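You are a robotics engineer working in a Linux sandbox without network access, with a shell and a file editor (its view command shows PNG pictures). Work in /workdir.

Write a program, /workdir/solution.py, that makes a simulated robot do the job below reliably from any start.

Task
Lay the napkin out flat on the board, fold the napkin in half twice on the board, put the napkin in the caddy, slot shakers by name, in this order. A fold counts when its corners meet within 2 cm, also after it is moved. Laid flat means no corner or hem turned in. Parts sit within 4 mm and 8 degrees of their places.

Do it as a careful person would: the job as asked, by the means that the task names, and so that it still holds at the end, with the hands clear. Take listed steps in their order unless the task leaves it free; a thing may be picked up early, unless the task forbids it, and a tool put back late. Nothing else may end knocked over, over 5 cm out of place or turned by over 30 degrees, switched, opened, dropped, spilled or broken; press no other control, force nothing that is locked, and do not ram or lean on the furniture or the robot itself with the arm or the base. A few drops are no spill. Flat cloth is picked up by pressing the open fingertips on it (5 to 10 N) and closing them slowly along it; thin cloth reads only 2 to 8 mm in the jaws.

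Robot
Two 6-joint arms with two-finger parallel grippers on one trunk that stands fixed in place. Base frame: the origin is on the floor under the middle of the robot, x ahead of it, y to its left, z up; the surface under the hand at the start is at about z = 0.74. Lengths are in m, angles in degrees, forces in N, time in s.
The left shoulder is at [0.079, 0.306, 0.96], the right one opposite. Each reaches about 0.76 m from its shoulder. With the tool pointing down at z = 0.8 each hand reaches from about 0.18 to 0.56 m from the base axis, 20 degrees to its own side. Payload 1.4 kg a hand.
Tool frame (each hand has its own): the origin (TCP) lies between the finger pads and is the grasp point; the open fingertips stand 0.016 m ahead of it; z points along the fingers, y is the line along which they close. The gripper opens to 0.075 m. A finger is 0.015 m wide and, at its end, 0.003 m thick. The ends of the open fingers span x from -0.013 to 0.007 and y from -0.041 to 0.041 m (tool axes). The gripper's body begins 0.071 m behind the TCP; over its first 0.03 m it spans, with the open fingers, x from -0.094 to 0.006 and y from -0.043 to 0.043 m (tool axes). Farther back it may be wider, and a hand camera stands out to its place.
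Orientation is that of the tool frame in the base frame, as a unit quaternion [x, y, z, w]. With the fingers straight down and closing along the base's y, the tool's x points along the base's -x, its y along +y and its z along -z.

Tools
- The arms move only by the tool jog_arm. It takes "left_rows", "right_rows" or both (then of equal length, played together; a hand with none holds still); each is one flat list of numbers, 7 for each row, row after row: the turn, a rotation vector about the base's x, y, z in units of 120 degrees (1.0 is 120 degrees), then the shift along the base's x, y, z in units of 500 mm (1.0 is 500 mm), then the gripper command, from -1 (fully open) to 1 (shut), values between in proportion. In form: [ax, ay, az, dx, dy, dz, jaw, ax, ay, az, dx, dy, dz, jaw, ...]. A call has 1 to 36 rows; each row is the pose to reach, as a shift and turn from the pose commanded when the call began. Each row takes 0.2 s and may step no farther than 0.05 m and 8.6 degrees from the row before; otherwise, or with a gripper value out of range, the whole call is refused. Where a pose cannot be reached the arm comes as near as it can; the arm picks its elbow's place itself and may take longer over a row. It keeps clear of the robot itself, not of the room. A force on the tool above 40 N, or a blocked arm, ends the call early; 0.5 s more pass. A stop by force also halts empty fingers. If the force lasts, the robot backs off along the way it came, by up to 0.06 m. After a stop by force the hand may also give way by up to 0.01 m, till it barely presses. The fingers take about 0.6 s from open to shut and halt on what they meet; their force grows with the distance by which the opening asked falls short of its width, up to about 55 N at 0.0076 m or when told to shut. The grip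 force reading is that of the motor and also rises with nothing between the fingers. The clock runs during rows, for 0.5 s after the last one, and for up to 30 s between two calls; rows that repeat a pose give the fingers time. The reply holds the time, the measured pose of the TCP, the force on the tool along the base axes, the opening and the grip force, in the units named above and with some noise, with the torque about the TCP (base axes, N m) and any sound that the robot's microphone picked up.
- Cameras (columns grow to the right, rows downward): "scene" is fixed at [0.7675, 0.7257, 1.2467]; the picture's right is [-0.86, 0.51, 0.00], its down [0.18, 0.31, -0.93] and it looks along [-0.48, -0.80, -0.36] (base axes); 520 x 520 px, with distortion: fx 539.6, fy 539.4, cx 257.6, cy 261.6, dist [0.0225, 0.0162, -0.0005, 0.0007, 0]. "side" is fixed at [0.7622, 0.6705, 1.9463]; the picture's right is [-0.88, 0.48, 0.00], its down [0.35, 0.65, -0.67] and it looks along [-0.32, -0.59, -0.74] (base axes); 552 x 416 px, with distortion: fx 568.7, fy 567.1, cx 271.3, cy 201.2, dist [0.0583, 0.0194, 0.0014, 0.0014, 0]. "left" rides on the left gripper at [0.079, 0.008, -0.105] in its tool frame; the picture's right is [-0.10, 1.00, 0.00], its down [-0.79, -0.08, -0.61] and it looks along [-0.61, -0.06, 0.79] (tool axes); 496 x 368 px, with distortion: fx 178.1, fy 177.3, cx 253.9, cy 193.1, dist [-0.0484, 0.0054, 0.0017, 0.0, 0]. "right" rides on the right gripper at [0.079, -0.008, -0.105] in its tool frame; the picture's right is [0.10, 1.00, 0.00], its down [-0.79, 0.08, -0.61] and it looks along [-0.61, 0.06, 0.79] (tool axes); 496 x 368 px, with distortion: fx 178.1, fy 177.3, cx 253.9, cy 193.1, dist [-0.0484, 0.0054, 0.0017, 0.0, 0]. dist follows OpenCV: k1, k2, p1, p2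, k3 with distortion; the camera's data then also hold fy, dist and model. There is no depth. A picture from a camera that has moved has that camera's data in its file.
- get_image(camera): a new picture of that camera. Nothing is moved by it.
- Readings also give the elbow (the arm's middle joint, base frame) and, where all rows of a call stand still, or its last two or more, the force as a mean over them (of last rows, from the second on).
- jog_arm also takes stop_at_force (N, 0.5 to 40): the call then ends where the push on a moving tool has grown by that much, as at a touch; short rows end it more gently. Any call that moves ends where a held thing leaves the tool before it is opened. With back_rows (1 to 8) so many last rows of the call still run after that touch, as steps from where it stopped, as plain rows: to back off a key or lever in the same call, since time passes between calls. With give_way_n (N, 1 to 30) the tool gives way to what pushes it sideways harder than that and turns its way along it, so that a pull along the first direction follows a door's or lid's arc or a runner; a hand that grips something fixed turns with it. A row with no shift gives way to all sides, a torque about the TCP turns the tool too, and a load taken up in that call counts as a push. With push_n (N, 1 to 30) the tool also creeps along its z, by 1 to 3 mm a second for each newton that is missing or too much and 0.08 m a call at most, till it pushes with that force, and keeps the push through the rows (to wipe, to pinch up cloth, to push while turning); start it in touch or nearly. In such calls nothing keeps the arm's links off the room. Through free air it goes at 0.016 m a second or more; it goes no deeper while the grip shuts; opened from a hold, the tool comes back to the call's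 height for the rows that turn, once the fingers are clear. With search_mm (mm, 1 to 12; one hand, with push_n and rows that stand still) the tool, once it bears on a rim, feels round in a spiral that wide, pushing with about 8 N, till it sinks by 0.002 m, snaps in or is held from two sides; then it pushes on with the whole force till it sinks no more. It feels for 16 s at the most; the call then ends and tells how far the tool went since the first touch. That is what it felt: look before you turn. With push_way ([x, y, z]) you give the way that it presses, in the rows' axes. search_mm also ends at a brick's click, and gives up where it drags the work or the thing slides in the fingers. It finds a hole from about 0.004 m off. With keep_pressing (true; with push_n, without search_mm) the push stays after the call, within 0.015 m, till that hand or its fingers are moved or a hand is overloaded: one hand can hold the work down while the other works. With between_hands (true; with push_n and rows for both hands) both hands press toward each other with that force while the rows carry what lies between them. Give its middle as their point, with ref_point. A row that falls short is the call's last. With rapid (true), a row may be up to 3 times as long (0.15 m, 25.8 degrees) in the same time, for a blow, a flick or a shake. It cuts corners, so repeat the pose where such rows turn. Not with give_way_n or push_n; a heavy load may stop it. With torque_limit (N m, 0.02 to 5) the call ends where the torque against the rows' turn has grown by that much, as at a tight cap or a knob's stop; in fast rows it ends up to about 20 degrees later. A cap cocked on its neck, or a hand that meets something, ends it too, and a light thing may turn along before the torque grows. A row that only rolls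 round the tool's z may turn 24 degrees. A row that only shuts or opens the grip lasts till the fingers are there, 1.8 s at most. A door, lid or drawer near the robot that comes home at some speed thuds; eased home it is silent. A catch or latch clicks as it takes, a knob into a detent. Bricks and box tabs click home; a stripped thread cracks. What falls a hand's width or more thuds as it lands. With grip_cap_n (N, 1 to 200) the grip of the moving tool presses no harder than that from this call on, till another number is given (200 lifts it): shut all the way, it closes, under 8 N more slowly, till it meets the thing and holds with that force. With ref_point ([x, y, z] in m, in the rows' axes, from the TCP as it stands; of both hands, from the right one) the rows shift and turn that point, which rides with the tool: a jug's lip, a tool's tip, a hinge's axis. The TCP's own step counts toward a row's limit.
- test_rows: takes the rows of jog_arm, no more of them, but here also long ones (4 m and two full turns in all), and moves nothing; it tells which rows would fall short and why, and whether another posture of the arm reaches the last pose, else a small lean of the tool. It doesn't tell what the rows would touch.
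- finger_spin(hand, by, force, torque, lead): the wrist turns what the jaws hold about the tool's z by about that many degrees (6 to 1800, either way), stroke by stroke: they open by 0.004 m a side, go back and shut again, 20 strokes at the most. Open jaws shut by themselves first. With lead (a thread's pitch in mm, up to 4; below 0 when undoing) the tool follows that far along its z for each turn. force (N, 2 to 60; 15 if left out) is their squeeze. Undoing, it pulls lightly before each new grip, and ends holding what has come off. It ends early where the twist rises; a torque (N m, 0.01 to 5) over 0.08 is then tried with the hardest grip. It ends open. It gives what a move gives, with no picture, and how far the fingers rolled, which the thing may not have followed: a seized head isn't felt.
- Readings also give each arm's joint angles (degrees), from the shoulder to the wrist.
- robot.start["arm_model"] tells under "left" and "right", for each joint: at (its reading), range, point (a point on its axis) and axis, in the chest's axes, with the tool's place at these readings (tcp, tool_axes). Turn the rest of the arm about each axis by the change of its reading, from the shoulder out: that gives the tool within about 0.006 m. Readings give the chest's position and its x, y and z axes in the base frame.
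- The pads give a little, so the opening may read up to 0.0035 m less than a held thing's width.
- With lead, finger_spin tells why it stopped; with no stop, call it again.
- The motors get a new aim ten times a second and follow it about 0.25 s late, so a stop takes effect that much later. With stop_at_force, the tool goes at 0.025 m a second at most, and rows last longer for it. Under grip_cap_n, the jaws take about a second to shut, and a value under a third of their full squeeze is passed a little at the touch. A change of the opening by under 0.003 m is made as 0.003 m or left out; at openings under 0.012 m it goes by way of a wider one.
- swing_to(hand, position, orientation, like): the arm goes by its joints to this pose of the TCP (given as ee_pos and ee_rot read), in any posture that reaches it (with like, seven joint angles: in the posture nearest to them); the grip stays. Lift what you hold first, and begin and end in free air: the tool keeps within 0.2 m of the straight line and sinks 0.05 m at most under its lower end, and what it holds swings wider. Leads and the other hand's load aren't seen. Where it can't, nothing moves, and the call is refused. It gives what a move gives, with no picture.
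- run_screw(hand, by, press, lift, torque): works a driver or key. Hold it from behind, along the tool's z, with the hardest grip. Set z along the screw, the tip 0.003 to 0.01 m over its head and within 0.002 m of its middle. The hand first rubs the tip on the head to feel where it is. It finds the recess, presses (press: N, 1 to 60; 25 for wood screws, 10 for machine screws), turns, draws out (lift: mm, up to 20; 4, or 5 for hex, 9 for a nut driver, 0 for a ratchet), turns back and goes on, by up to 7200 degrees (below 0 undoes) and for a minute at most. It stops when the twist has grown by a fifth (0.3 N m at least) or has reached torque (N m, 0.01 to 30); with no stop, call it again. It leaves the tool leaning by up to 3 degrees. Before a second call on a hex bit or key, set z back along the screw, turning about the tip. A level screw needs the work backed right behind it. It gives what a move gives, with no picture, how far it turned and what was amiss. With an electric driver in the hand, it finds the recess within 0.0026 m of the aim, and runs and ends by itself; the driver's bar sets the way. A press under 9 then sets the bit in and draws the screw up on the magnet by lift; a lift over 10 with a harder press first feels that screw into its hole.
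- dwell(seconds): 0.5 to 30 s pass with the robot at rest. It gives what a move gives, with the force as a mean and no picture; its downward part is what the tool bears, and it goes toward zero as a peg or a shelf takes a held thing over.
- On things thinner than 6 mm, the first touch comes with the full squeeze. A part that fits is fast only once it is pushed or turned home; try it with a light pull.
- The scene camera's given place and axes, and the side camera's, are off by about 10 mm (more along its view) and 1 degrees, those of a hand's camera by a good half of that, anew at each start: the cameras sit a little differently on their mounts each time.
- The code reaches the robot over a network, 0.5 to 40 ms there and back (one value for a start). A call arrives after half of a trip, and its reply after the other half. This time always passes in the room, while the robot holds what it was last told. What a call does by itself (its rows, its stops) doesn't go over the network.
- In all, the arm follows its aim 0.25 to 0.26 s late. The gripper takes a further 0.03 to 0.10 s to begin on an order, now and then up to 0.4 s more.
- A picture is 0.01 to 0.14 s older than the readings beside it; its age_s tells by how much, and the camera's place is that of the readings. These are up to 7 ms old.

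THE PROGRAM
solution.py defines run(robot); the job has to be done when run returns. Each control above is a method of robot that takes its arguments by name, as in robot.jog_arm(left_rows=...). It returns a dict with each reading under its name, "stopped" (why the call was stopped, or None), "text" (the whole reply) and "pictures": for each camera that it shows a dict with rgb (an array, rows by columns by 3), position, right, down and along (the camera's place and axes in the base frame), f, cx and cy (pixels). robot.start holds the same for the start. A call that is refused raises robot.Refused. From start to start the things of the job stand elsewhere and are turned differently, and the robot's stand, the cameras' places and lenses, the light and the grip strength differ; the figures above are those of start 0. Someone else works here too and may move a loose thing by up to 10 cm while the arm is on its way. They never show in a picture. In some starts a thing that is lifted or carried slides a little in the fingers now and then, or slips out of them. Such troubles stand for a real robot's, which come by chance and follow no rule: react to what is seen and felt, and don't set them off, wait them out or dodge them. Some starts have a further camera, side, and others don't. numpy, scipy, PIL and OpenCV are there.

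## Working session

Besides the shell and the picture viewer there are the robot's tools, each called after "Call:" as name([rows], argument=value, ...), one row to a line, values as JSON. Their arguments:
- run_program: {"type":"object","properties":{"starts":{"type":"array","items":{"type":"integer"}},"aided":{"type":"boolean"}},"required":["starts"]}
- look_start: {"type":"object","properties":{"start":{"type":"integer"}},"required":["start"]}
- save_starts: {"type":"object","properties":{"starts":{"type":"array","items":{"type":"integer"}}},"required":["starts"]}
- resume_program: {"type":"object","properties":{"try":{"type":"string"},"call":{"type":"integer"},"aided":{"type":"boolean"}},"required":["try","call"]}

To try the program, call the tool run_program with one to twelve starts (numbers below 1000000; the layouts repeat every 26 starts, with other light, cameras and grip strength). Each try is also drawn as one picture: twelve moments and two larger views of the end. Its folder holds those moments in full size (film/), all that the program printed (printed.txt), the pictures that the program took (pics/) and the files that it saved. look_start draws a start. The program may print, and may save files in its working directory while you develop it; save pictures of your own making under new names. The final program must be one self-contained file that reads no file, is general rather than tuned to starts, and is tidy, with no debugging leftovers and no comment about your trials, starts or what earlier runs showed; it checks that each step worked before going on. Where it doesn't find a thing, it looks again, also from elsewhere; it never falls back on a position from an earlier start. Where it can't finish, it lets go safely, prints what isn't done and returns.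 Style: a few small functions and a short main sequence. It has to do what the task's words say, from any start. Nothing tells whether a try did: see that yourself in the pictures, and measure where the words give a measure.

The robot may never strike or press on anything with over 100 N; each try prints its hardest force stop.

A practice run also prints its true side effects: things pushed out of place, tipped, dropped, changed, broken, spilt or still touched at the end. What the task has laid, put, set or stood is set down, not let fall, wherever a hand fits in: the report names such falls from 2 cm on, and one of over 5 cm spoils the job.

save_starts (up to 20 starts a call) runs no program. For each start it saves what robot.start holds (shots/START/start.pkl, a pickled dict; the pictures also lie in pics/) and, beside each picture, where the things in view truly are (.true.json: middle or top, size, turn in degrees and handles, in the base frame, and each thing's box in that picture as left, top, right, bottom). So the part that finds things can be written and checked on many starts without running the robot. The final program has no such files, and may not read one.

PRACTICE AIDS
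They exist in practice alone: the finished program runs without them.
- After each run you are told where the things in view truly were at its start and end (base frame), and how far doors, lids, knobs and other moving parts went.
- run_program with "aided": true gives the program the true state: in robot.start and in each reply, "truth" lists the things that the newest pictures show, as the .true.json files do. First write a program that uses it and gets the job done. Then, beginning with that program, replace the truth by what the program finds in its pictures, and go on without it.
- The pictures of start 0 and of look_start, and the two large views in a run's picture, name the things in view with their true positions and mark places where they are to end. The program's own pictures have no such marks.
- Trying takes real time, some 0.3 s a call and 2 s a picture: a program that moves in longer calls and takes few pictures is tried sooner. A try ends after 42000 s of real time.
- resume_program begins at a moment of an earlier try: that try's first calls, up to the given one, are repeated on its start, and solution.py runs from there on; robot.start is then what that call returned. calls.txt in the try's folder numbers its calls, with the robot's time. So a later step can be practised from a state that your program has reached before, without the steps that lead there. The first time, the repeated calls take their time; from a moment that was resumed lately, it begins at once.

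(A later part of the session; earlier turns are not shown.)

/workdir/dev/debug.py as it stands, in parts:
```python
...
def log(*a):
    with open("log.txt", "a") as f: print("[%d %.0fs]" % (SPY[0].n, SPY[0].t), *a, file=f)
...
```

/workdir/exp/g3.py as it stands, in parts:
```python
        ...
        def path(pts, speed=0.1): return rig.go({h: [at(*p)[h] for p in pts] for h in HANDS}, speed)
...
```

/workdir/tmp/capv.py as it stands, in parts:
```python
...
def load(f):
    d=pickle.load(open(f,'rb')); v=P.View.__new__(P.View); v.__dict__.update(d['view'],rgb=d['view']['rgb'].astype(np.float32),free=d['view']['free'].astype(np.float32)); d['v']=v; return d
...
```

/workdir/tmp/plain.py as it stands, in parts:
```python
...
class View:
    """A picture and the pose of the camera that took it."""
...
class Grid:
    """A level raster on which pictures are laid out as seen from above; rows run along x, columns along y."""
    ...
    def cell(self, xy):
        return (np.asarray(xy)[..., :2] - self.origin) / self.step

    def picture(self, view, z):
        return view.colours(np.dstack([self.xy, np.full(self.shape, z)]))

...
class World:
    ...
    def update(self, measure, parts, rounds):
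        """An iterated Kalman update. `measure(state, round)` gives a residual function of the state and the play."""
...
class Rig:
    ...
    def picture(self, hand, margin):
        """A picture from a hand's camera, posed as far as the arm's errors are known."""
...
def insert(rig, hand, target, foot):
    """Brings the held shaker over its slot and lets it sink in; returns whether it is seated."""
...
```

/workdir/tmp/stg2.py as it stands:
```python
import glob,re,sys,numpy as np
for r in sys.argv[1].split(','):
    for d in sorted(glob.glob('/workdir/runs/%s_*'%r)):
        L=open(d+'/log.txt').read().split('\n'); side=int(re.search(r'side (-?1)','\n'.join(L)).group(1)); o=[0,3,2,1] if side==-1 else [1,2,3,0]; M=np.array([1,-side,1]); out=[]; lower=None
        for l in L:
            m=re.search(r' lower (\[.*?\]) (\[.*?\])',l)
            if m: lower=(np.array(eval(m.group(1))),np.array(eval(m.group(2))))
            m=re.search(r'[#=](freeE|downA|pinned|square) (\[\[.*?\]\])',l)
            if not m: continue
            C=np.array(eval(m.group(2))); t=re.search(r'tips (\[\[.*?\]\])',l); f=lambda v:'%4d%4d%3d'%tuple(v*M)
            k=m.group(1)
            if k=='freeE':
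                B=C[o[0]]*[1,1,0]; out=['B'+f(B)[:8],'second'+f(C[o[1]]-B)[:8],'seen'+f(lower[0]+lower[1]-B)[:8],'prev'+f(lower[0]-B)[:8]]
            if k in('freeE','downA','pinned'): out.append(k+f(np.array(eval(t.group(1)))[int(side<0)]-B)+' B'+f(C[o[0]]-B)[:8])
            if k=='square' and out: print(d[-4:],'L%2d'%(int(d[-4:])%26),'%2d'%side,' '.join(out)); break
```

```bash
cd /workdir; sed -i "s/if k in('freeE','downA','pinned'):/if out and k in('freeE','downA','pinned'):/" tmp/stg2.py; python3 tmp/stg2.py 123,124,125
```

```text
3302 L 0 -1 B -98 -26 second  17   5 seen   1   0 prev   2   0 freeE  11  16 20 B   0   0 downA  11  21 13 B   1  -1 pinned  11  21  4 B   2  -2
3303 L 1 -1 B-149 -78 second   0  11 seen  -1  -2 prev   1  -2 freeE  10  12 20 B   0   0 downA  16  14 15 B  -2   2 pinned  17  14  9 B  -2   2
3304 L 2  1 B-106 -78 second  12  16 seen   0   0 prev  -1  -1 freeE  23  16 23 B   0   0 downA  14  16 12 B  -4   2 pinned  15  17 10 B  -4   2
3306 L 4 -1 B -31 -72 second   7  12 seen   2   1 prev   4   2 freeE  12  20 20 B   0   0 downA   9  23 14 B  -6   0 pinned   9  23  6 B  -9   0
3311 L 9  1 B-107 -63 second   7   8 seen   5   1 prev   6  -3 freeE  20  10 16 B   0   0 downA  19  18 13 B  -2   4 pinned  20  18  6 B  -2   4
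3314 L12 -1 B-165   4 second  26  -9 seen  19 -33 prev   1   0 freeE  21   8 19 B   0   0 downA  36 -19 13 B   0   0 pinned  38 -19  7 B   0   1
3317 L15 -1 B-162-139 second  20   9 seen  -1   2 prev  -4   5 freeE  10  21 20 B   0   0 downA   8  21 13 B  -2   1 pinned   9  22  7 B  -2   0
3321 L19  1 B-106-102 second  10  28 seen   1   3 prev  -2  10 freeE  35  15 28 B   0   0 downA  35  15 28 B   0   0 pinned  35  16 28 B   0   0
3328 L 0 -1 B -74 -22 second  16   0 seen   5   1 prev   6   0 freeE  24  12 18 B   0   0 downA  21  19 15 B  -8   3 pinned  23  20  6 B  -8   3
3329 L 1 -1 B-165-101 second   3   5 seen  -1  -3 prev   1   2 freeE  15  16 21 B   0   0 downA  17  13 16 B  -1  -2 pinned  17  14  8 B  -1  -2
3331 L 3 -1 B-102-137 second -14  14 seen   3   3 prev   1   3 freeE  19  17 19 B   0   0 downA  16  20 15 B  -8   3 pinned  17  20  5 B  -7   3
3332 L 4 -1 B -29 -71 second  13   5 seen   5   3 prev   6   3 freeE  12  20 18 B   0   0 downA  14  24 16 B   1  -2 pinned  16  23 10 B   1  -2
3333 L 5  1 B -11  45 second   0   8 seen   3   1 prev   3   0 freeE  20  13 21 B   0   0 downA  20  18 15 B  -1   1 pinned  21  19  5 B  -1   3
3334 L 6 -1 B-165 -34 second   7  15 seen   3  46 prev  -7  18 freeE   7  31 18 B   0   0 downA  18  65 16 B   0   1 pinned  20  67  7 B   0   1
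3335 L 7 -1 B-102-113 second  13   4 seen   1   2 prev   3   2 freeE  24  13 21 B   0   0 downA  23  13 21 B   0   0 pinned  23  13 21 B   0   0
3337 L 9  1 B-131 -58 second   7   7 seen   2   1 prev  -1   3 freeE  22  16 21 B   0   0 downA  21  12 14 B  -2  -2 pinned  26  13  7 B  -2  -2
3340 L12 -1 B-200  42 second  23   2 seen  11   8 prev   2  17 freeE  40  15 25 B   0   0 downA  40  15 25 B   0   0 pinned  40  15 25 B   0   0
3341 L13 -1 B-132 -22 second  26   6 seen  -2   2 prev  -1   3 freeE   7  21 18 B   0   0 downA  10  23 15 B   0  -1 pinned   9  23  6 B   0   0
3342 L14  1 B -77 -46 second   5   6 seen   2   1 prev   3  -1 freeE  17  14 18 B   0   0 downA  17  20 15 B  -1   1 pinned  21  22 10 B  -1   1
3350 L22 -1 B-152-100 second   8   8 seen   1  -1 prev   3  -2 freeE  22   9 19 B   0   0 downA  20  14 15 B  -5  -1 pinned  22  15  9 B  -6  -2
3354 L 0 -1 B-121 -53 second   5  11 seen   0   1 prev  -1   3 freeE   5  16 20 B   0   0 downA   9  18 15 B   1  -1 pinned  10  19  7 B   1  -1
3355 L 1 -1 B-184 -98 second  15  -3 seen  -2  -3 prev   2  -4 freeE  11   4 18 B   0   0 downA  15   9 15 B  -2   1 pinned  16   9 13 B  -2   1
3356 L 2  1 B-147 -79 second  10   0 seen   0   2 prev   3   0 freeE  16  13 22 B   0   0 downA  17  14 15 B   0   1 pinned  17  14  8 B   0   1
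3357 L 3 -1 B-131-123 second  12   3 seen   1   1 prev   5  -1 freeE  22   8 21 B   0   0 downA  15  14 14 B  -4   6 pinned  16  14  6 B  -3   9
3360 L 6 -1 B-167 -77 second  13   5 seen  -2  44 prev  -8  19 freeE   7  31 21 B   0   0 downA  15  55 16 B  -3  11 pinned  20  57  6 B  -3  11
3363 L 9  1 B-117 -53 second   8  10 seen   3   1 prev   4   4 freeE  24  14 20 B   0   0 downA  21   9 16 B  -3   1 pinned  21   9 14 B  -3   1
3366 L12 -1 B-195  19 second   7   4 seen  13   0 prev  13   3 freeE  24  12 20 B   0   0 downA  24  16 15 B  -5   3 pinned  26  17  8 B  -5   3
3368 L14  1 B -82 -36 second   1  10 seen   3  33 prev   2   0 freeE  18  12 21 B   0   0 downA  18  48 16 B   1  30 pinned  22  49  7 B   5  32
3373 L19  1 B-102 -75 second  -1   5 seen   0   1 prev   0   2 freeE  42   2 30 B   0   0 downA  42   2 30 B   0   0 pinned  42   2 30 B   0   0
3377 L23 -1 B -60  -4 second -10  18 seen -20  79 prev -20  47 freeE -11  65 24 B   0   0 downA -11  96 15 B  -9   6 pinned -10  96  7 B  -8   6
```

```bash
cd /workdir; cat > tmp/low.py <<'P'
import glob,sys,cv2,numpy as np,re
rows=[]
for a in sys.argv[1:]:
    d=glob.glob('/workdir/runs/12*_start'+a)[0]
    fs=sorted(glob.glob(d+'/s[0-9]*_*.png'),key=lambda f:int(f.split('/s')[-1][:3]))
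    k=max(i for i,f in enumerate(fs) if f.endswith('_top2.png'))
    sel=[fs[k]]+[f for f in fs[k+1:] if f.endswith('peek.png')][:3]+[f for f in fs[k+1:] if f.endswith('_downA.png')][:1]
    ims=[cv2.resize(cv2.imread(f),(300,300),interpolation=cv2.INTER_AREA) for f in sel]
    while len(ims)<5: ims.append(ims[0]*0)
    cv2.putText(ims[0],a,(3,14),0,0.5,(0,255,255),1); rows.append(np.hstack(ims))
cv2.imwrite('/workdir/tmp/m.png',np.vstack(rows))
P
python3 tmp/low.py 3314 3334 3360 3368 3377
```

```text
(no output)
```

View /workdir/tmp/m.png

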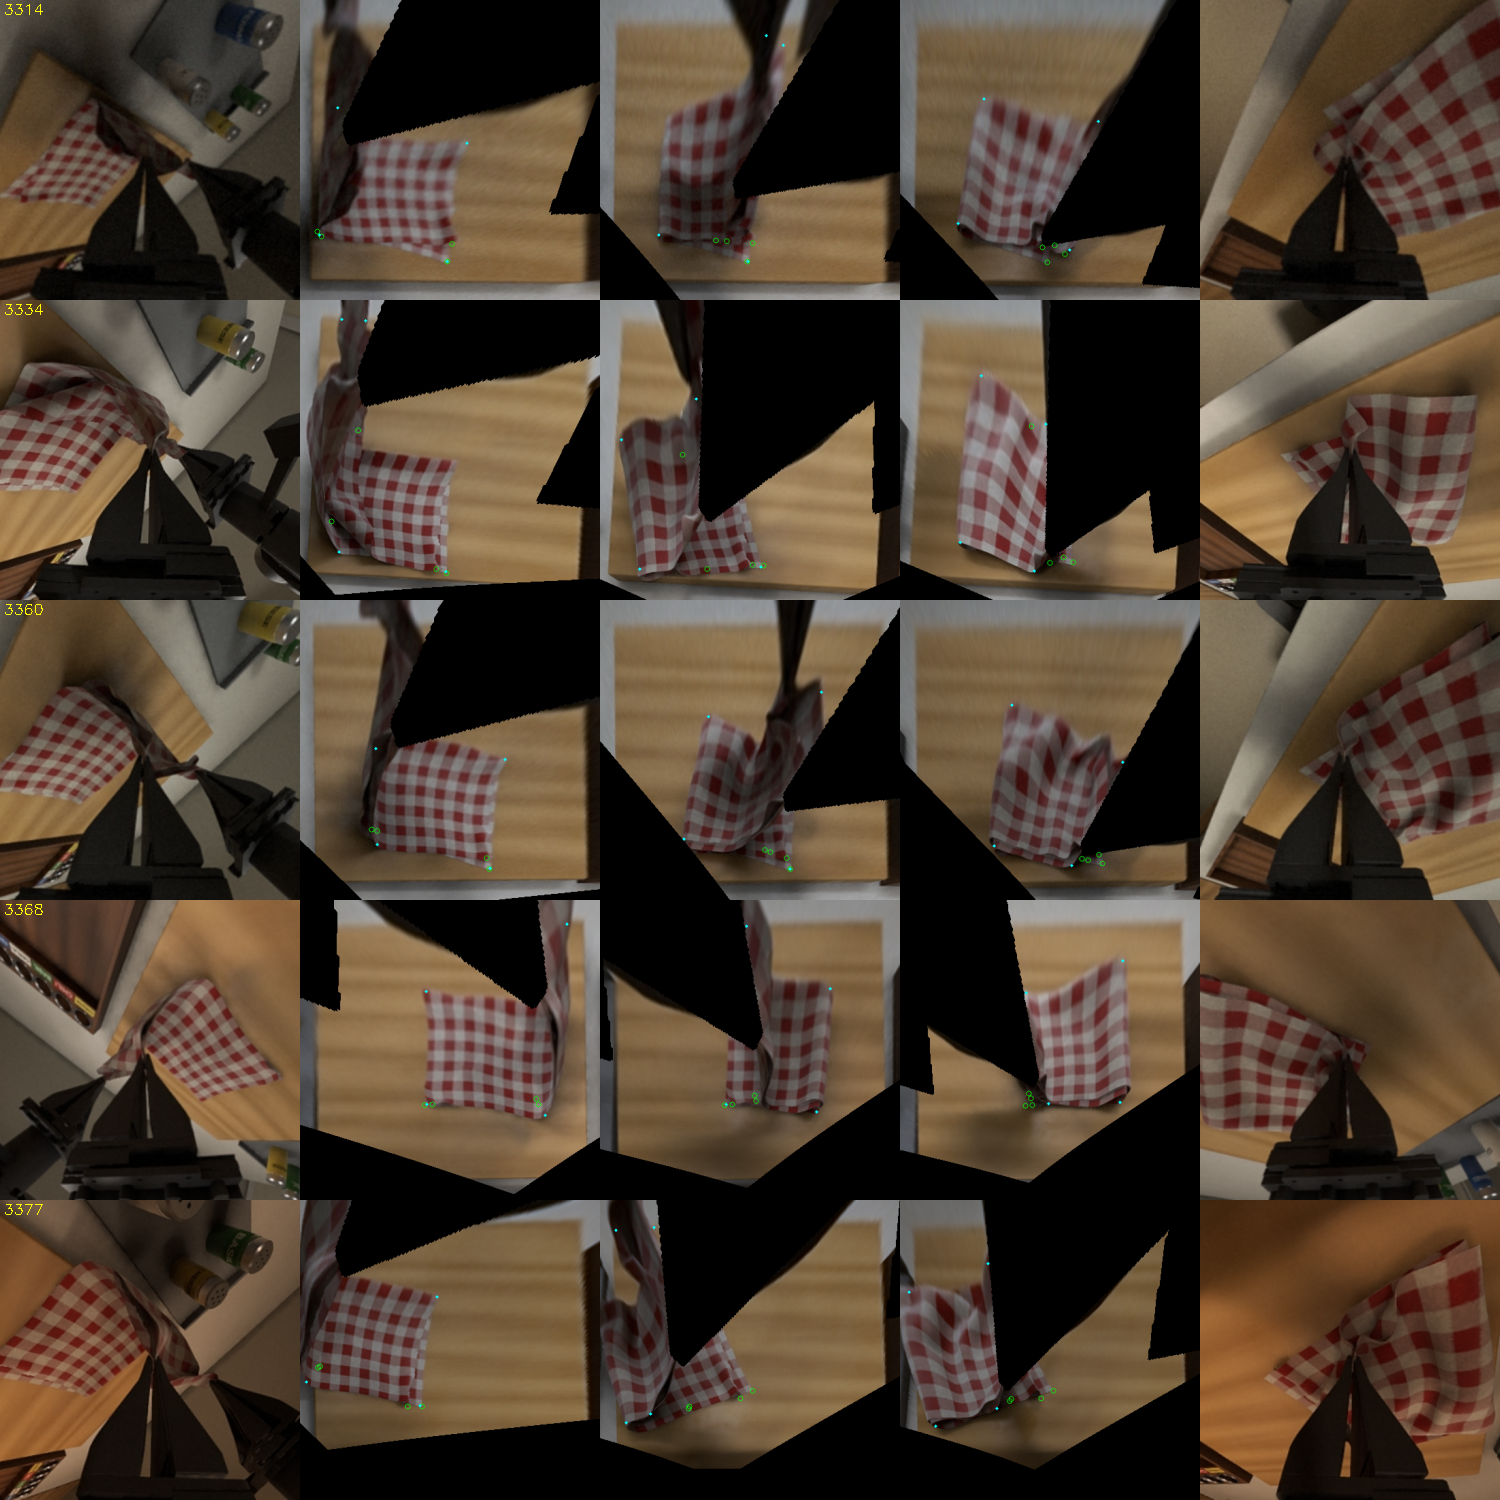

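```bash
cd /workdir; sed -n '/pickle.dump(dict(views/p' exp/wrap.py | cut -c150-400; cat > tmp/low2.py <<'P'
import glob,sys,cv2,numpy as np,re,pickle
sys.path.insert(0,'/workdir/tmp')
from capv import P
def views(d):
    out=[]
    for v in d['views']:
        w=P.View.__new__(P.View); w.__dict__.update(v,rgb=v['rgb'].astype(np.float32),free=v['free'].astype(np.float32)); out.append(w)
    return out
def cases(runs):
    for d in sorted(x for r in runs for x in glob.glob('/workdir/runs/%s_start*'%r)):
        L=open(d+'/log.txt').read(); side=int(re.search(r'side (-?1)',L).group(1))
        calls=[int(m.group(1)) for m in re.finditer(r'\[ *(\d+) +\d+s\] lower ',L)]
        yield d,side,calls
if __name__=="__main__":
  ims=[]
  for d,side,calls in cases(['123','124','125']):
    if len(calls)<2: continue
    fs=[f for f in sorted(glob.glob(d+'/k*_peek.pkl')) if int(f.split('/k')[-1][:3])<=calls[-1]]
    k=pickle.load(open(fs[-1],'rb')); v=views(k)[0]; C=k['C']; B=C[0 if side<0 else 1]
    g=P.Grid(B,(0.12,0.12),0.0005); rgb,seen=g.picture(v,P.BOARD_Z+0.002)
    im=np.clip(rgb*1.5,0,255).astype(np.uint8)[...,::-1].copy(); im[~seen]=(im[~seen]*0.6+[70,0,0]).astype(np.uint8)
    for j,c in enumerate(C): cv2.circle(im,tuple(int(x) for x in g.cell(c)[::-1]),3,(0,255,0) if c is not B and j!=(0 if side<0 else 1) else (0,255,255),1)
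    im=im[::-1,::-1].copy(); cv2.putText(im,d[-4:],(3,14),0,0.5,(0,255,255),1); ims.append(im)
  while len(ims)%6: ims.append(ims[0]*0)
  cv2.imwrite('/workdir/tmp/m.png',np.vstack([np.hstack(ims[i:i+6]) for i in range(0,len(ims),6)]))
P
python3 tmp/low2.py
```

```text
 open=truth("napkin", "lies_open") if C is not None else 0), open("k%03d_%s.pkl" % (SPY[0].n, tag), "wb"))undefined set()
unused []
```

View /workdir/tmp/m.png

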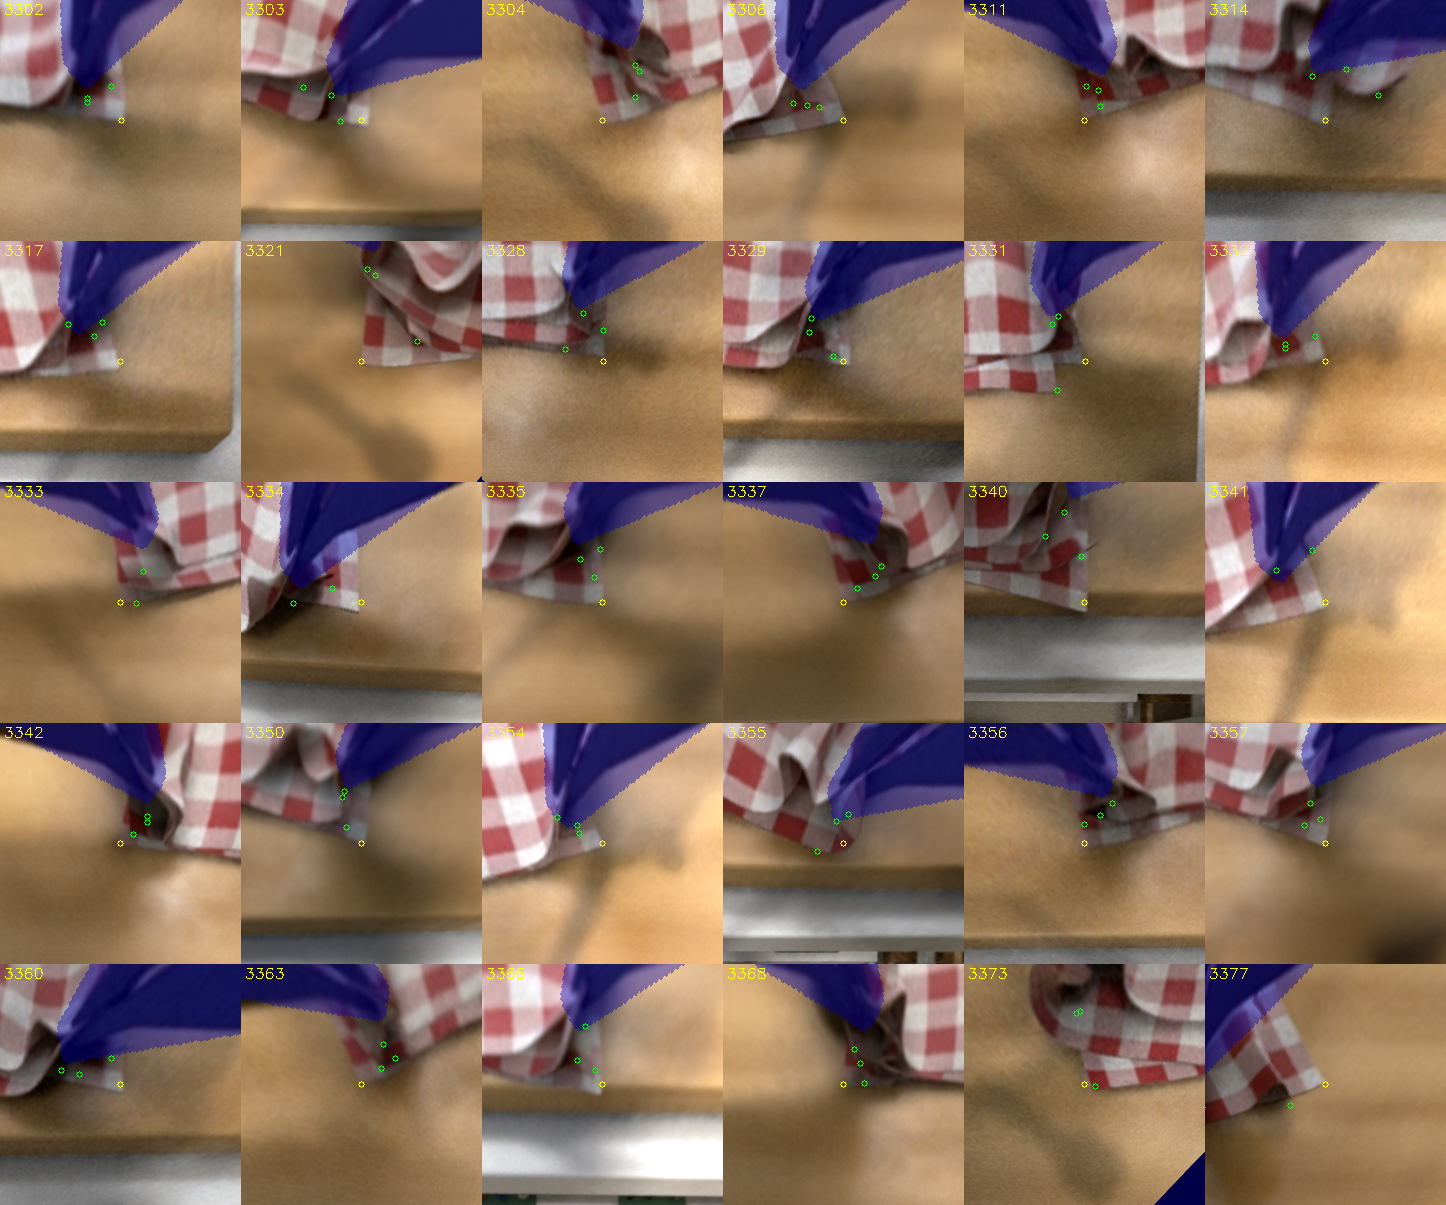

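```bash
cd /workdir; for s in 125_start3373 124_start3335 124_start3340; do echo == $s; awk '/#heldE/{f=1} f{print} /=square/{exit}' runs/$s/log.txt | grep -v "checkpoint\|@peek" | cut -c1-420; done
```

```text
== 125_start3373
[225 286s] #heldE [[-113, -144, 25], [-112, 135, 1], [-113, 132, 1], [-110, -145, 21]] tips [[-106, -144, 12], [-15, -156, 5]] [0.0026, 0.0021]
[225 286s] span [92, -6, 5] pull [0, 0, 0]
[226 286s] left hand would fall short row 2, 3, 4, 6, 7, 8, 9, 10, 11 (row 2: the arm would meet the other arm; short by 0.006 m and 0.0 degrees; another posture of the arm reaches the last pose)
[226 286s] no room at 32
[229 290s] #top2 [[-96, -85, 136], [-101, 78, 1], [-102, 74, 1], [-96, -87, 132]] tips [[-92, -86, 120], [19, -108, 114]] [0.0023, 0.0021]
[231 290s] end yaws [7. 2.]
[234 294s] #mid [[-72, 44, 85], [-103, 72, 1], [-104, 67, 1], [-72, 42, 81]] tips [[-68, 39, 71], [31, 19, 61]] [0.0023, 0.0021]
[235 294s] lower [-99, 77, 0] [-3, -5, 0]
[238 297s] #low [[-80, 77, 31], [-105, 72, 1], [-106, 67, 1], [-80, 75, 27]] tips [[-75, 71, 18], [30, 60, 13]] [0.0026, 0.0021]
[241 300s] right hand out of reach, approached as far as the arm can row 2 (row 2: the arm would meet the other arm; short by 0.004 m and 0.0 degrees)
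[242 301s] right hand out of reach, approached as far as the arm can row 1 (row 1: the arm would meet the other arm; short by 0.025 m and 4.0 degrees)
[243 301s] lower [-102, 73, 0] [0, 1, 0]
[244 301s] #freeE [[-66, 80, 43], [-102, 75, 1], [-103, 70, 1], [-65, 78, 39]] tips [[-60, 73, 30], [42, 55, 30]] [0.0023, 0.0299]
[245 302s] left hand out of reach, approached as far as the arm can row 1 (row 1: the arm would meet the other arm; short by 0.005 m and 7.0 degrees)
[246 303s] left hand out of reach, approached as far as the arm can row 1 (row 1: the arm would meet the other arm; short by 0.005 m and 7.0 degrees)
[247 303s] #downA [[-66, 80, 43], [-102, 75, 1], [-103, 70, 1], [-65, 78, 39]] tips [[-60, 73, 30], [42, 55, 30]] [0.0023, 0.0299]
[249 304s] left hand out of reach, approached as far as the arm can row 1 (row 1: the arm would meet the robot's body; short by 0.0 m and 0.0 degrees)
[250 304s] #pinned [[-66, 80, 43], [-102, 75, 1], [-103, 70, 1], [-65, 78, 39]] tips [[-60, 73, 30], [42, 56, 30]] [0.0023, 0.0299]
[251 306s] left hand out of reach, approached as far as the arm can row 9 (row 9: the arm would meet the robot's body; short by 0.0 m and 0.0 degrees)
[252 306s] #smoothed [[-76, 111, 19], [-102, 75, 1], [-103, 70, 1], [-80, 111, 12]] tips [[-98, 68, 13], [48, 99, 52]] [0.039, 0.0299]
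[259 316s] @square z[19  1  1 12] open 0.25 err [129   1 133 201] A0.25 [133 172 147 137] a[110  97 116 106]
[260 316s] =square [[-76, 111, 19], [-102, 75, 1], [-103, 70, 1], [-80, 111, 12]] pairs [[4, 0, 7], [1, 5, 0]] spread 52 open 0.25 top 35
== 124_start3335
[169 238s] #heldE [[-89, -177, 1], [-66, 108, 16], [-61, 115, 26], [-73, -170, 2]] tips [[48, 130, 6], [-65, 109, 14]] [0.002, 0.0024]
[169 238s] span [113, 21, 6] pull [0, 0, 0]
[172 243s] #top2 [[-101, -113, 1], [-59, 50, 124], [-53, 40, 130], [-86, -106, 2]] tips [[59, 76, 120], [-58, 53, 122]] [0.002, 0.0024]
[174 243s] few edges {'board': (69, 81), 'caddy': (12, 59)}
[174 243s] end yaws [ -1. -10.]
[177 247s] #mid [[-101, -113, 1], [-74, -64, 71], [-69, -75, 77], [-86, -106, 2]] tips [[43, -69, 65], [-73, -61, 69]] [0.002, 0.0024]
[178 247s] lower [-99, -111, 0] [0, -1, 0]
[181 249s] #low [[-102, -113, 1], [-76, -103, 26], [-71, -113, 32], [-88, -109, 2]] tips [[41, -108, 17], [-74, -101, 23]] [0.002, 0.0024]
[184 254s] left hand out of reach, approached as far as the arm can row 3 (row 3: the arm would meet the other arm; short by 0.036 m and 0.0 degrees)
[185 254s] left hand out of reach, approached as far as the arm can row 1 (row 1: the arm would meet the other arm; short by 0.027 m and 5.0 degrees)
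[186 254s] lower [-99, -111, 0] [-2, 0, 0]
[187 254s] #freeE [[-102, -113, 1], [-80, -102, 24], [-75, -112, 30], [-89, -109, 2]] tips [[62, -130, 61], [-78, -100, 21]] [0.0304, 0.0024]
[188 256s] right hand out of reach, approached as far as the arm can row 1 (row 1: the arm would meet the other arm; short by 0.002 m and 7.0 degrees)
[189 257s] right hand out of reach, approached as far as the arm can row 1 (row 1: the arm would meet the other arm; short by 0.002 m and 7.0 degrees)
[190 257s] right hand out of reach, approached as far as the arm can row 1 (row 1: the arm would meet the other arm; short by 0.002 m and 7.0 degrees)
[191 257s] #downA [[-102, -113, 1], [-80, -102, 24], [-75, -112, 30], [-89, -109, 2]] tips [[62, -130, 62], [-79, -100, 21]] [0.0304, 0.0024]
[193 258s] right hand out of reach, approached as far as the arm can row 1 (row 1: the arm would meet the robot's body; short by 0.0 m and 0.0 degrees)
[194 258s] #pinned [[-102, -113, 1], [-80, -102, 24], [-75, -112, 30], [-89, -109, 2]] tips [[62, -130, 62], [-79, -100, 21]] [0.0304, 0.0024]
[196 261s] #smoothed [[-102, -113, 1], [-89, -113, 15], [-100, -124, 13], [-89, -109, 2]] tips [[62, -130, 62], [-90, -106, 14]] [0.0304, 0.0396]
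[202 270s] @square z[ 1 15 13  2] open 0.27 err [210 143   2 127] A0.26 [160 157 136 168] a[ 90 100 102 122]
[203 270s] =square [[-102, -113, 1], [-89, -113, 15], [-100, -124, 13], [-89, -109, 2]] pairs [[-13, -4, -1], [11, 11, 2]] spread 21 open 0.27 top 22
== 124_start3340
[191 263s] #heldE [[-165, -140, 1], [-109, 143, 17], [-119, 135, 20], [-142, -141, 11]] tips [[-7, 153, 6], [-111, 142, 15]] [0.0017, 0.0025]
[191 263s] span [104, 20, 6] pull [-20, 120, 0]
[194 269s] #top2 [[-208, 53, -2], [-114, 204, 121], [-127, 211, 127], [-187, 51, 12]] tips [[-11, 229, 105], [-119, 206, 119]] [0.0017, 0.0025]
[196 269s] few edges {'board': (29, 95), 'caddy': (8, 82)}
[196 269s] end yaws [-12. -10.]
[199 273s] #mid [[-208, 53, -2], [-152, 83, 70], [-164, 92, 75], [-186, 51, 12]] tips [[-58, 95, 55], [-156, 86, 68]] [0.0017, 0.0025]
[200 273s] few edges {'board': (66, 106), 'caddy': (16, 63)}
[200 273s] lower [-189, 49, 0] [-8, 10, 0]
[203 276s] #low [[-207, 50, -3], [-165, 59, 22], [-177, 68, 28], [-185, 49, 13]] tips [[-71, 66, 9], [-170, 63, 22]] [0.0017, 0.0025]
[206 279s] left hand out of reach, approached as far as the arm can row 2 (row 2: the arm would meet the other arm; short by 0.007 m and 0.0 degrees)
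[207 280s] left hand out of reach, approached as far as the arm can row 1 (row 1: the arm would meet the other arm; short by 0.026 m and 3.0 degrees)
[208 280s] lower [-198, 59, 0] [9, -9, 0]
[209 280s] #freeE [[-200, 42, 0], [-154, 53, 26], [-166, 62, 31], [-177, 44, 13]] tips [[-60, 64, 16], [-160, 57, 25]] [0.03, 0.0025]
[210 281s] right hand out of reach, approached as far as the arm can row 1 (row 1: the arm would meet the other arm; short by 0.002 m and 7.0 degrees)
[211 282s] right hand out of reach, approached as far as the arm can row 1 (row 1: the arm would meet the other arm; short by 0.001 m and 7.0 degrees)
[212 283s] right hand out of reach, approached as far as the arm can row 1 (row 1: the arm would meet the other arm; short by 0.002 m and 7.0 degrees)
[213 283s] #downA [[-200, 42, 0], [-154, 53, 26], [-166, 62, 31], [-177, 44, 13]] tips [[-60, 64, 16], [-160, 57, 25]] [0.03, 0.0025]
[215 284s] right hand out of reach, approached as far as the arm can row 1 (row 1: the arm would meet the robot's body; short by 0.0 m and 0.0 degrees)
[216 284s] #pinned [[-200, 42, 0], [-154, 53, 26], [-166, 62, 31], [-177, 44, 13]] tips [[-60, 64, 16], [-160, 57, 25]] [0.03, 0.0025]
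[218 286s] #smoothed [[-200, 42, 0], [-166, 52, 20], [-182, 46, 13], [-183, 42, 3]] tips [[-68, 54, 19], [-171, 55, 21]] [0.03, 0.0392]
[226 297s] @square z[ 0 18 12  9] open 0.25 err [202 145   2 127] A0.24 [154 150 145 149] a[ 98  99  96 110]
[227 297s] =square [[-199, 43, 0], [-167, 49, 18], [-182, 47, 12], [-180, 42, 9]] pairs [[-19, 1, -9], [15, 2, 6]] spread 37 open 0.25 top 34
```

```bash
cd /workdir; for s in 125_start3359 125_start3367 125_start3377; do echo == $s; awk '/=strip/{f=1} f{print} /=square|closed /{if(f)exit}' runs/$s/log.txt | grep -v "checkpoint\|@peek\|rock\|few edges" | cut -c1-300; done
```

```text
== 125_start3359
[168 223s] =strip [[-20, -189, 1], [-49, 127, 1], [-41, 127, 13], [-17, -179, 2]] pairs [[-3, -10, -1], [-8, 0, -12]] spread 317 open 0.51 top 14
[168 223s] clock 01:53:12 19
[177 233s] slid [0, 19, 0]
[182 239s] @again z[ 1  1 13  2] open 0.51 err [148   2   3 147] A0.50 [155 314 147 325] a[ 89 100  91  93]
[183 239s] =again [[-18, -177, 1], [-52, 139, 1], [-44, 138, 13], [-16, -166, 2]] pairs [[-2, -11, -1], [-8, 1, -12]] spread 317 open 0.51 top 14
[194 254s] pick True [('l', 't3', [-3, 0], 0.0021)]
[195 254s] #heldA [[4, -154, 15], [-52, 134, 1], [-44, 134, 13], [-3, -149, 28]] tips [[3, -150, 8], [-84, -849, 208]] [0.0021, 0.045]
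[198 256s] peek True True -10 [[-6, 1, 20], [2, -5, 7]] 0.0021
[200 258s] right hand would fall short row 18, 19 (row 18: the arm would meet the other arm; short by 0.008 m and 1.0 degrees; another posture of the arm reaches the last pose)
[201 259s] made room 39
[215 276s] right hand out of reach, approached as far as the arm can row 2 (row 2: the arm would meet the robot's body; short by 0.0 m and 0.0 degrees)
[216 277s] right hand out of reach, approached as far as the arm can row 1 (row 1: the arm would meet the other arm; short by 0.004 m and 0.0 degrees)
[217 278s] pick True [('r', 't36', [8, -8], 0.0021)]
[218 278s] #heldE [[3, -150, 21], [-52, 134, 1], [-44, 134, 13], [-9, -144, 26]] tips [[8, -150, 18], [104, -139, 2]] [0.0021, 0.0021]
[218 278s] span [97, 1, 2] pull [-60, -100, 0]
[219 278s] left hand would fall short row 1, 2 (row 1: the arm would meet the other arm; short by 0.004 m and 1.0 degrees; another posture of the arm reaches the last pose)
[219 278s] right hand would fall short row 1, 2 (row 1: the arm would meet the other arm; short by 0.011 m and 1.0 degrees; another posture of the arm reaches the last pose)
[219 278s] no room at 32
[222 285s] #top2 [[-48, -194, 125], [-82, -16, 1], [-74, -17, 13], [-61, -207, 127]] tips [[-43, -196, 119], [70, -211, 95]] [0.0021, 0.0021]
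[224 285s] end yaws [9. 3.]
[227 289s] #mid [[-62, -59, 74], [-82, -16, 1], [-74, -17, 13], [-75, -74, 76]] tips [[-59, -63, 67], [54, -60, 65]] [0.0021, 0.0021]
[228 289s] lower [-82, -18, 0] [-2, 1, 0]
[229 289s] left hand would fall short row 3 (row 3: the arm would meet the robot's body; short by 0.01 m and 0.0 degrees; no clear posture reaches the last pose from here; it does with the tool turned by [-10.0, 10.0, -6.0] degrees about the base axes)
[229 289s] no room at 32
[230 289s] left hand would fall short row 2, 3 (row 2: the arm would meet the robot's body; short by 0.004 m and 1.0 degrees; no clear posture reaches the last pose from here; it does with the tool turned by [-9.0, 9.0, -8.0] degrees about the base axes)
[230 289s] no room at 39
[231 289s] left hand would fall short row 2, 3 (row 2: the arm would meet the robot's body; short by 0.014 m and 5.0 degrees; no clear posture reaches the last pose from here; it does with the tool turned by [-16.0, 18.0, -18.0] degrees about the base axes)
[231 289s] no room at 46
[232 294s] left hand out of reach, approached as far as the arm can row 3 (row 3: the arm would meet the robot's body; short by 0.014 m and 4.0 degrees)
[232 294s] TROUBLE the napkin was lost while it was being folded
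[233 294s] #lost [[-65, -39, 54], [-82, -16, 1], [-75, -17, 12], [-79, -55, 54]] tips [[-62, -44, 48], [50, -27, 44]] [0.0021, 0.0021]
[234 295s] left hand out of reach, approached as far as the arm can row 1 (row 1: the arm would meet the robot's body; short by 0.011 m and 7.0 degrees)
[235 295s] left hand out of reach, approached as far as the arm can row 1 (row 1: the arm would meet the robot's body; short by 0.019 m and 0.0 degrees)
[236 296s] left hand out of reach, approached as far as the arm can row 1 (row 1: the arm would meet the robot's body; short by 0.006 m and 0.0 degrees)
[242 306s] @again z[ 7  1 10 14] open 0.26 err [129   3 106 159] A0.25 [146 149 158 159] a[106  98 104  95]
[246 315s] @again z[ 7  1 10 14] open 0.26 err [155  71 121 191] A0.20 [ 97 165 104 171] a[ 71 129 126  91]
[247 315s] =again [[-81, -5, 7], [-83, -15, 1], [-78, -17, 10], [-46, -54, 14]] pairs [[2, 10, 6], [-32, 37, -4]] spread 61 open 0.26 top 25
[247 315s] clock 02:01:53 34
[247 315s] closed -41 truly -36
== 125_start3367
[195 263s] =strip [[-146, -151, 1], [-123, 164, 1], [-117, 156, 3], [-147, -143, 1]] pairs [[1, -8, 0], [-6, 8, -2]] spread 315 open 0.51 top 14
[195 263s] clock 01:56:47 24
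[203 276s] pick True [('r', 't9', [-10, 2], 0.0022)]
[204 276s] #heldA [[-148, -141, 1], [-127, 164, 1], [-111, 143, 14], [-154, -126, 1]] tips [[-170, 772, 208], [-114, 142, 8]] [0.0393, 0.0022]
[207 278s] peek False False 26 [[-34, 50, -49], [3, 1, 5]] 0.002
[214 287s] @again z[1 1 4 1] open 0.51 err [146   3   3 148] A0.49 [150 307 145 327] a[ 86 104 103  93]
[215 287s] =again [[-148, -141, 1], [-128, 167, 1], [-120, 166, 4], [-154, -126, 1]] pairs [[6, -15, 0], [-8, 1, -3]] spread 308 open 0.51 top 15
[227 303s] pick True [('r', 't9', [-6, 1], 0.003)]
[228 303s] #heldA [[-149, -134, 1], [-110, 141, 9], [-103, 147, 12], [-157, -119, 1]] tips [[-166, 774, 208], [-108, 143, 8]] [0.0393, 0.003]
[231 304s] peek True True -15 [[-1, -2, 1], [5, 4, 4]] 0.003
[249 327s] pick True [('l', 't18', [4, -4], 0.0022)]
[250 327s] #heldE [[-150, -133, 1], [-107, 140, 15], [-102, 145, 20], [-158, -118, 1]] tips [[-2, 157, 4], [-105, 143, 15]] [0.0022, 0.003]
[250 327s] span [102, 22, 4] pull [-20, 110, 0]
[253 332s] #top2 [[-190, 49, 1], [-114, 195, 120], [-110, 188, 123], [-196, 66, 1]] tips [[-2, 219, 106], [-113, 197, 120]] [0.0022, 0.0027]
[255 332s] end yaws [15.  0.]
[258 336s] #mid [[-187, 32, 1], [-171, 100, 67], [-165, 94, 70], [-196, 46, 1]] tips [[-59, 121, 72], [-171, 102, 67]] [0.0022, 0.0027]
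[259 336s] lower [-182, 52, 0] [0, -17, 0]
[262 339s] #low [[-186, 28, 1], [-165, 44, 20], [-159, 38, 23], [-196, 39, 3]] tips [[-53, 65, 23], [-164, 46, 20]] [0.0022, 0.0027]
[266 343s] TROUBLE the lower half of the napkin is not to be seen
[267 343s] #lost [[-190, 27, 1], [-170, 44, 18], [-164, 38, 21], [-200, 38, 0]] tips [[-12, 171, 124], [-169, 46, 17]] [0.0305, 0.0027]
[274 358s] @again z[ 1 19 16  0] open 0.25 err [ 69  88   8 142] A0.24 [159 113 154 135] a[102 116 123 118]
[278 365s] @again z[ 1 19 16  0] open 0.25 err [ 88  47  76 146] A0.14 [121  87  82 137] a[ 91 134 103 117]
[279 365s] =again [[-194, 32, 1], [-121, 174, 19], [-120, 185, 16], [-204, 43, 0]] pairs [[10, -11, 1], [-1, -11, 3]] spread 170 open 0.25 top 40
[279 365s] clock 02:08:41 35
[279 365s] closed 50 truly 18
== 125_start3377
[251 326s] =strip [[-46, -141, 1], [-33, 179, 1], [-15, 158, 2], [-42, -129, 2]] pairs [[-4, -12, -1], [-18, 21, -1]] spread 320 open 0.51 top 14
[251 326s] clock 02:00:03 26
[262 341s] pick True [('r', 't9', [-5, 1], 0.0018)]
[263 341s] #heldA [[-49, -129, 1], [-22, 166, 9], [-12, 162, 3], [-51, -110, 2]] tips [[-73, 769, 208], [-16, 158, 7]] [0.0391, 0.0018]
[266 342s] peek False False 19 [[-27, 37, -39], [3, 3, -5]] 0.0018
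[273 352s] @again z[ 1 10  4  2] open 0.50 err [145   3   2 154] A0.49 [151 306 153 325] a[ 87 109  85  90]
[274 352s] =again [[-49, -129, 1], [-29, 175, 10], [-21, 169, 4], [-51, -110, 2]] pairs [[2, -19, -1], [-8, 6, 6]] spread 305 open 0.5 top 16
[283 362s] slid [1, -25, 0]
[288 368s] @again z[ 1 10  4  2] open 0.51 err [146   3   2 153] A0.49 [152 311 152 326] a[ 86 107  85  91]
[289 368s] =again [[-53, -148, 1], [-26, 160, 10], [-19, 154, 4], [-56, -129, 2]] pairs [[3, -19, -1], [-7, 6, 6]] spread 310 open 0.51 top 16
[306 388s] pick True [('r', 't9', [-3, -2], 0.0025)]
[307 388s] #heldA [[-55, -143, 1], [-10, 140, 17], [-12, 137, 14], [-57, -124, 2]] tips [[-73, 768, 208], [-10, 139, 11]] [0.0391, 0.0025]
[310 390s] peek True True -27 [[1, 1, 7], [-2, -2, 4]] 0.0025
[324 408s] left hand out of reach, approached as far as the arm can row 9 (row 9: the arm would meet the robot's body; short by 0.002 m and 0.0 degrees)
[326 410s] pick True [('l', 't18', [0, 4], 0.0018)]
[327 410s] #heldE [[-56, -143, 1], [-6, 138, 18], [-7, 136, 15], [-57, -123, 2]] tips [[105, 162, 4], [-4, 140, 13]] [0.0018, 0.0025]
[327 410s] span [107, 31, 4] pull [-30, 110, 0]
[330 416s] #top2 [[-83, 41, 1], [-24, 192, 124], [-26, 195, 121], [-82, 62, 2]] tips [[98, 212, 120], [-23, 195, 119]] [0.0018, 0.0025]
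[332 416s] end yaws [19.]
[335 420s] #mid [[-60, -3, 1], [-83, 89, 68], [-86, 90, 65], [-70, 15, 2]] tips [[37, 135, 63], [-82, 93, 63]] [0.0018, 0.0025]
[336 420s] lower [-80, 43, 0] [-9, 101, 0]
[338 423s] right hand out of reach, approached as far as the arm can row 5 (row 5: the arm would meet the robot's body; short by 0.004 m and 0.0 degrees)
[339 423s] #low [[-60, -3, 1], [-70, 58, 29], [-73, 60, 27], [-70, 15, 2]] tips [[50, 99, 28], [-71, 61, 25]] [0.0018, 0.0025]
[343 427s] lower [-80, 43, 0] [0, 32, 0]
[344 427s] #freeE [[-60, -4, 1], [-71, 58, 29], [-74, 60, 26], [-70, 14, 2]] tips [[89, 215, 123], [-71, 61, 24]] [0.0297, 0.0025]
[348 431s] #downA [[-69, 2, 1], [-67, 94, 20], [-71, 95, 19], [-77, 20, 2]] tips [[88, 215, 122], [-71, 92, 15]] [0.0297, 0.0025]
[351 433s] #pinned [[-68, 2, 1], [-66, 94, 12], [-70, 95, 11], [-77, 19, 2]] tips [[88, 215, 122], [-70, 92, 7]] [0.0297, 0.0025]
[353 435s] #smoothed [[-68, 5, 1], [-63, 98, 14], [-79, 79, 32], [-76, 23, 2]] tips [[88, 215, 122], [-74, 82, 6]] [0.0297, 0.0393]
[359 444s] @square z[ 1 15 14  2] open 0.28 err [164 106   2 154] A0.26 [140 180 152 155] a[101 102  84 101]
[360 444s] =square [[-68, 5, 1], [-78, 81, 15], [-101, 59, 14], [-76, 22, 2]] pairs [[8, -17, -1], [23, 22, 1]] spread 78 open 0.28 top 31
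```

```bash
cd /workdir; cat parts/10_geometry.py | sed -n 1,146p; sed -n 1,75p dev/*log*.py 2>/dev/null | head -5; cat build.sh; ls dev
```

```text
"""Lay a napkin flat, fold it twice, put it in the caddy and slot the shakers by name."""
from collections import namedtuple

import cv2
import numpy as np
from scipy import ndimage
from scipy.optimize import linear_sum_assignment
from scipy.spatial.transform import Rotation

HANDS = ("left", "right")
AHEAD, LEFT, UP = np.eye(3)
TABLE_Z = 0.74
BOARD_SIZE = np.array([0.38, 0.40, 0.022])
CADDY_SIZE = np.array([0.33, 0.26, 0.03])
COMPARTMENT_SIZE = np.array([0.246, 0.243])
COMPARTMENT_MIDDLE = np.array([-0.036, 0.0, 0.006])
NAPKIN_SIDE = 0.318
CORNER_SIGNS = np.array([[1, 1, 0], [-1, 1, 0], [-1, -1, 0], [1, -1, 0]])      # anticlockwise from the far left
BOARD_Z = TABLE_Z + BOARD_SIZE[2]
CLEAR_Z = 0.88                                     # fingertips at this height pass over everything
PLATFORM_EDGE = np.array([0.165, 0.0, 0.875])      # the upper front edge of the robot's own platform
FULL_OPENING = 0.075
TIP = np.array([0.0, 0.0, 0.016])                  # between the fingertips, in tool axes
FINGER_POINT = np.array([0.004, 0.039, 0.016])     # the point of an open finger that its camera sees
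CAMERA_PLACE = np.array([0.079, 0.0, -0.105])


class Unfinished(Exception):
    """A step could not be done."""


# ---------------------------------------------------------------- geometry

def unit(v):
    v = np.asarray(v, float)
    return v / (np.linalg.norm(v, axis=-1, keepdims=True) + 1e-12)


def at_height(xy, z):
    return np.array([xy[0], xy[1], z])


def turn(rotvec):
    return cv2.Rodrigues(np.asarray(rotvec, float))[0]


def rotvec_of(R):
    return Rotation.from_matrix(R).as_rotvec()


def direction(degrees):
    return np.array([np.cos(np.radians(degrees)), np.sin(np.radians(degrees)), 0.0])


def heading_of(v):
    return np.degrees(np.arctan2(v[1], v[0]))


def wrap(degrees, period=360):
    return (degrees + period / 2) % period - period / 2


def pose(position, R=None):
    T = np.eye(4)
    T[:3, 3] = position
    if R is not None:
        T[:3, :3] = R
    return T


def apply(T, points):
    return np.asarray(points, float) @ T[:3, :3].T + T[:3, 3]


def shifted(T, step):
    return pose(T[:3, 3] + step, T[:3, :3])


def nudged(T, twist):
    return pose(T[:3, 3] + twist[:3], turn(twist[3:]) @ T[:3, :3])


def leaned(T, rotvec):
    """The tool turned about its fingertips."""
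    R = turn(rotvec) @ T[:3, :3]
    return pose(apply(T, TIP) - R @ TIP, R)


def yawed(degrees):
    return turn(np.radians(degrees) * UP)


def tool_pose(point, heading, tilt=0.0, held=TIP):
    """The tool with its point `held` at `point`, its fingers leaning by `tilt` toward `heading`."""
    R = yawed(heading) @ turn([0, -np.radians(tilt), 0]) @ np.diag([-1.0, 1.0, -1.0])
    return pose(point - R @ held, R)


class Arm:
    """The kinematics of one arm, with the errors by which it differs from its readings."""

    JOINTS = [0, 1, 3, 4, 5, 6]
    # Spread of: joint offsets, sag of three joints, shift and lean of the base, shift and turn of the camera.
    ERROR_SPREAD = np.r_[np.radians([1, 1, 1, 2, 2, 2.5]), [0.02, 0.02, 0.05], [0.006] * 3, [0.008, 0.015],
                         [0.006, 0.006, 0.015], [0.012] * 3]

    def __init__(self, model, chest):
        self.home = np.radians(model["at"])[self.JOINTS]
        self.limits = np.radians(model["range"])[self.JOINTS]
        self.limits[2, 0] = np.radians(33)          # a straighter elbow makes the arm unsteady
        self.points = np.array(model["point"])[self.JOINTS] + chest
        self.axes = unit(np.array(model["axis"])[self.JOINTS])
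        self.tool = pose(np.add(model["tcp"], chest), Rotation.from_matrix(np.transpose(model["tool_axes"])).as_matrix())
        self.base = self.points[0]

    def chain(self, q):
        T, points, axes = np.eye(4), [], []
        for point, axis, angle in zip(self.points, self.axes, q - self.home):
            points.append(apply(T, point))
            axes.append(T[:3, :3] @ axis)
            R = turn(axis * angle)
            T = T @ pose(point - R @ point, R)
        return T @ self.tool, np.array(points), np.array(axes)

    def correction(self, q, errors):
        """The transform from the tool's pose as read to its true pose."""
        read, points, axes = self.chain(q)
        lever = ((points[5] + 0.05 * read[:3, 2] - points[1:4]) * np.cross(axes[1:4], UP)).sum(1)
        true = self.chain(q + errors[:6] + np.r_[0, errors[6:9] * lever, 0, 0])[0]
        R = turn([errors[12], errors[13], 0])
        return pose(self.base - R @ self.base + errors[9:12], R) @ true @ np.linalg.inv(read)

    def solve(self, target, margin=0.03):
        """Joint angles for a pose, and by how far (m) they miss it."""
        offset = target[:3, 3] - self.base
        q = np.array([np.arctan2(offset[1], offset[0]) * self.axes[0, 2], 0.4, 1.4, 1.0, 1.57, 0.0])
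        for _ in range(30):
            T, points, axes = self.chain(q)
            error = np.r_[target[:3, 3] - T[:3, 3], 0.2 * rotvec_of(target[:3, :3] @ T[:3, :3].T)]
            jacobian = np.vstack([np.cross(axes, T[:3, 3] - points).T, 0.2 * axes.T])
            step = np.linalg.solve(jacobian.T @ jacobian + 2e-4 * np.eye(6), jacobian.T @ error)
            moved = np.clip(q + step * min(1, 0.6 / (np.abs(step).max() + 1e-9)), *(self.limits + [margin, -margin]).T)
            if np.abs(moved - q).max() < 1e-3:
                break
            q = moved
        return q, np.linalg.norm(error)
#!/bin/bash
# usage: build.sh [experiment file]; without one, builds the plain program
cd /workdir
if [ -n "$1" ]; then cat parts/*.py dev/debug.py "$@" > solution.py; else cat parts/*.py > solution.py; fi
python3 -m py_compile solution.py && wc -l solution.py
__pycache__
cam.py
debug.py
edg.py
kin.py
mot.py
```

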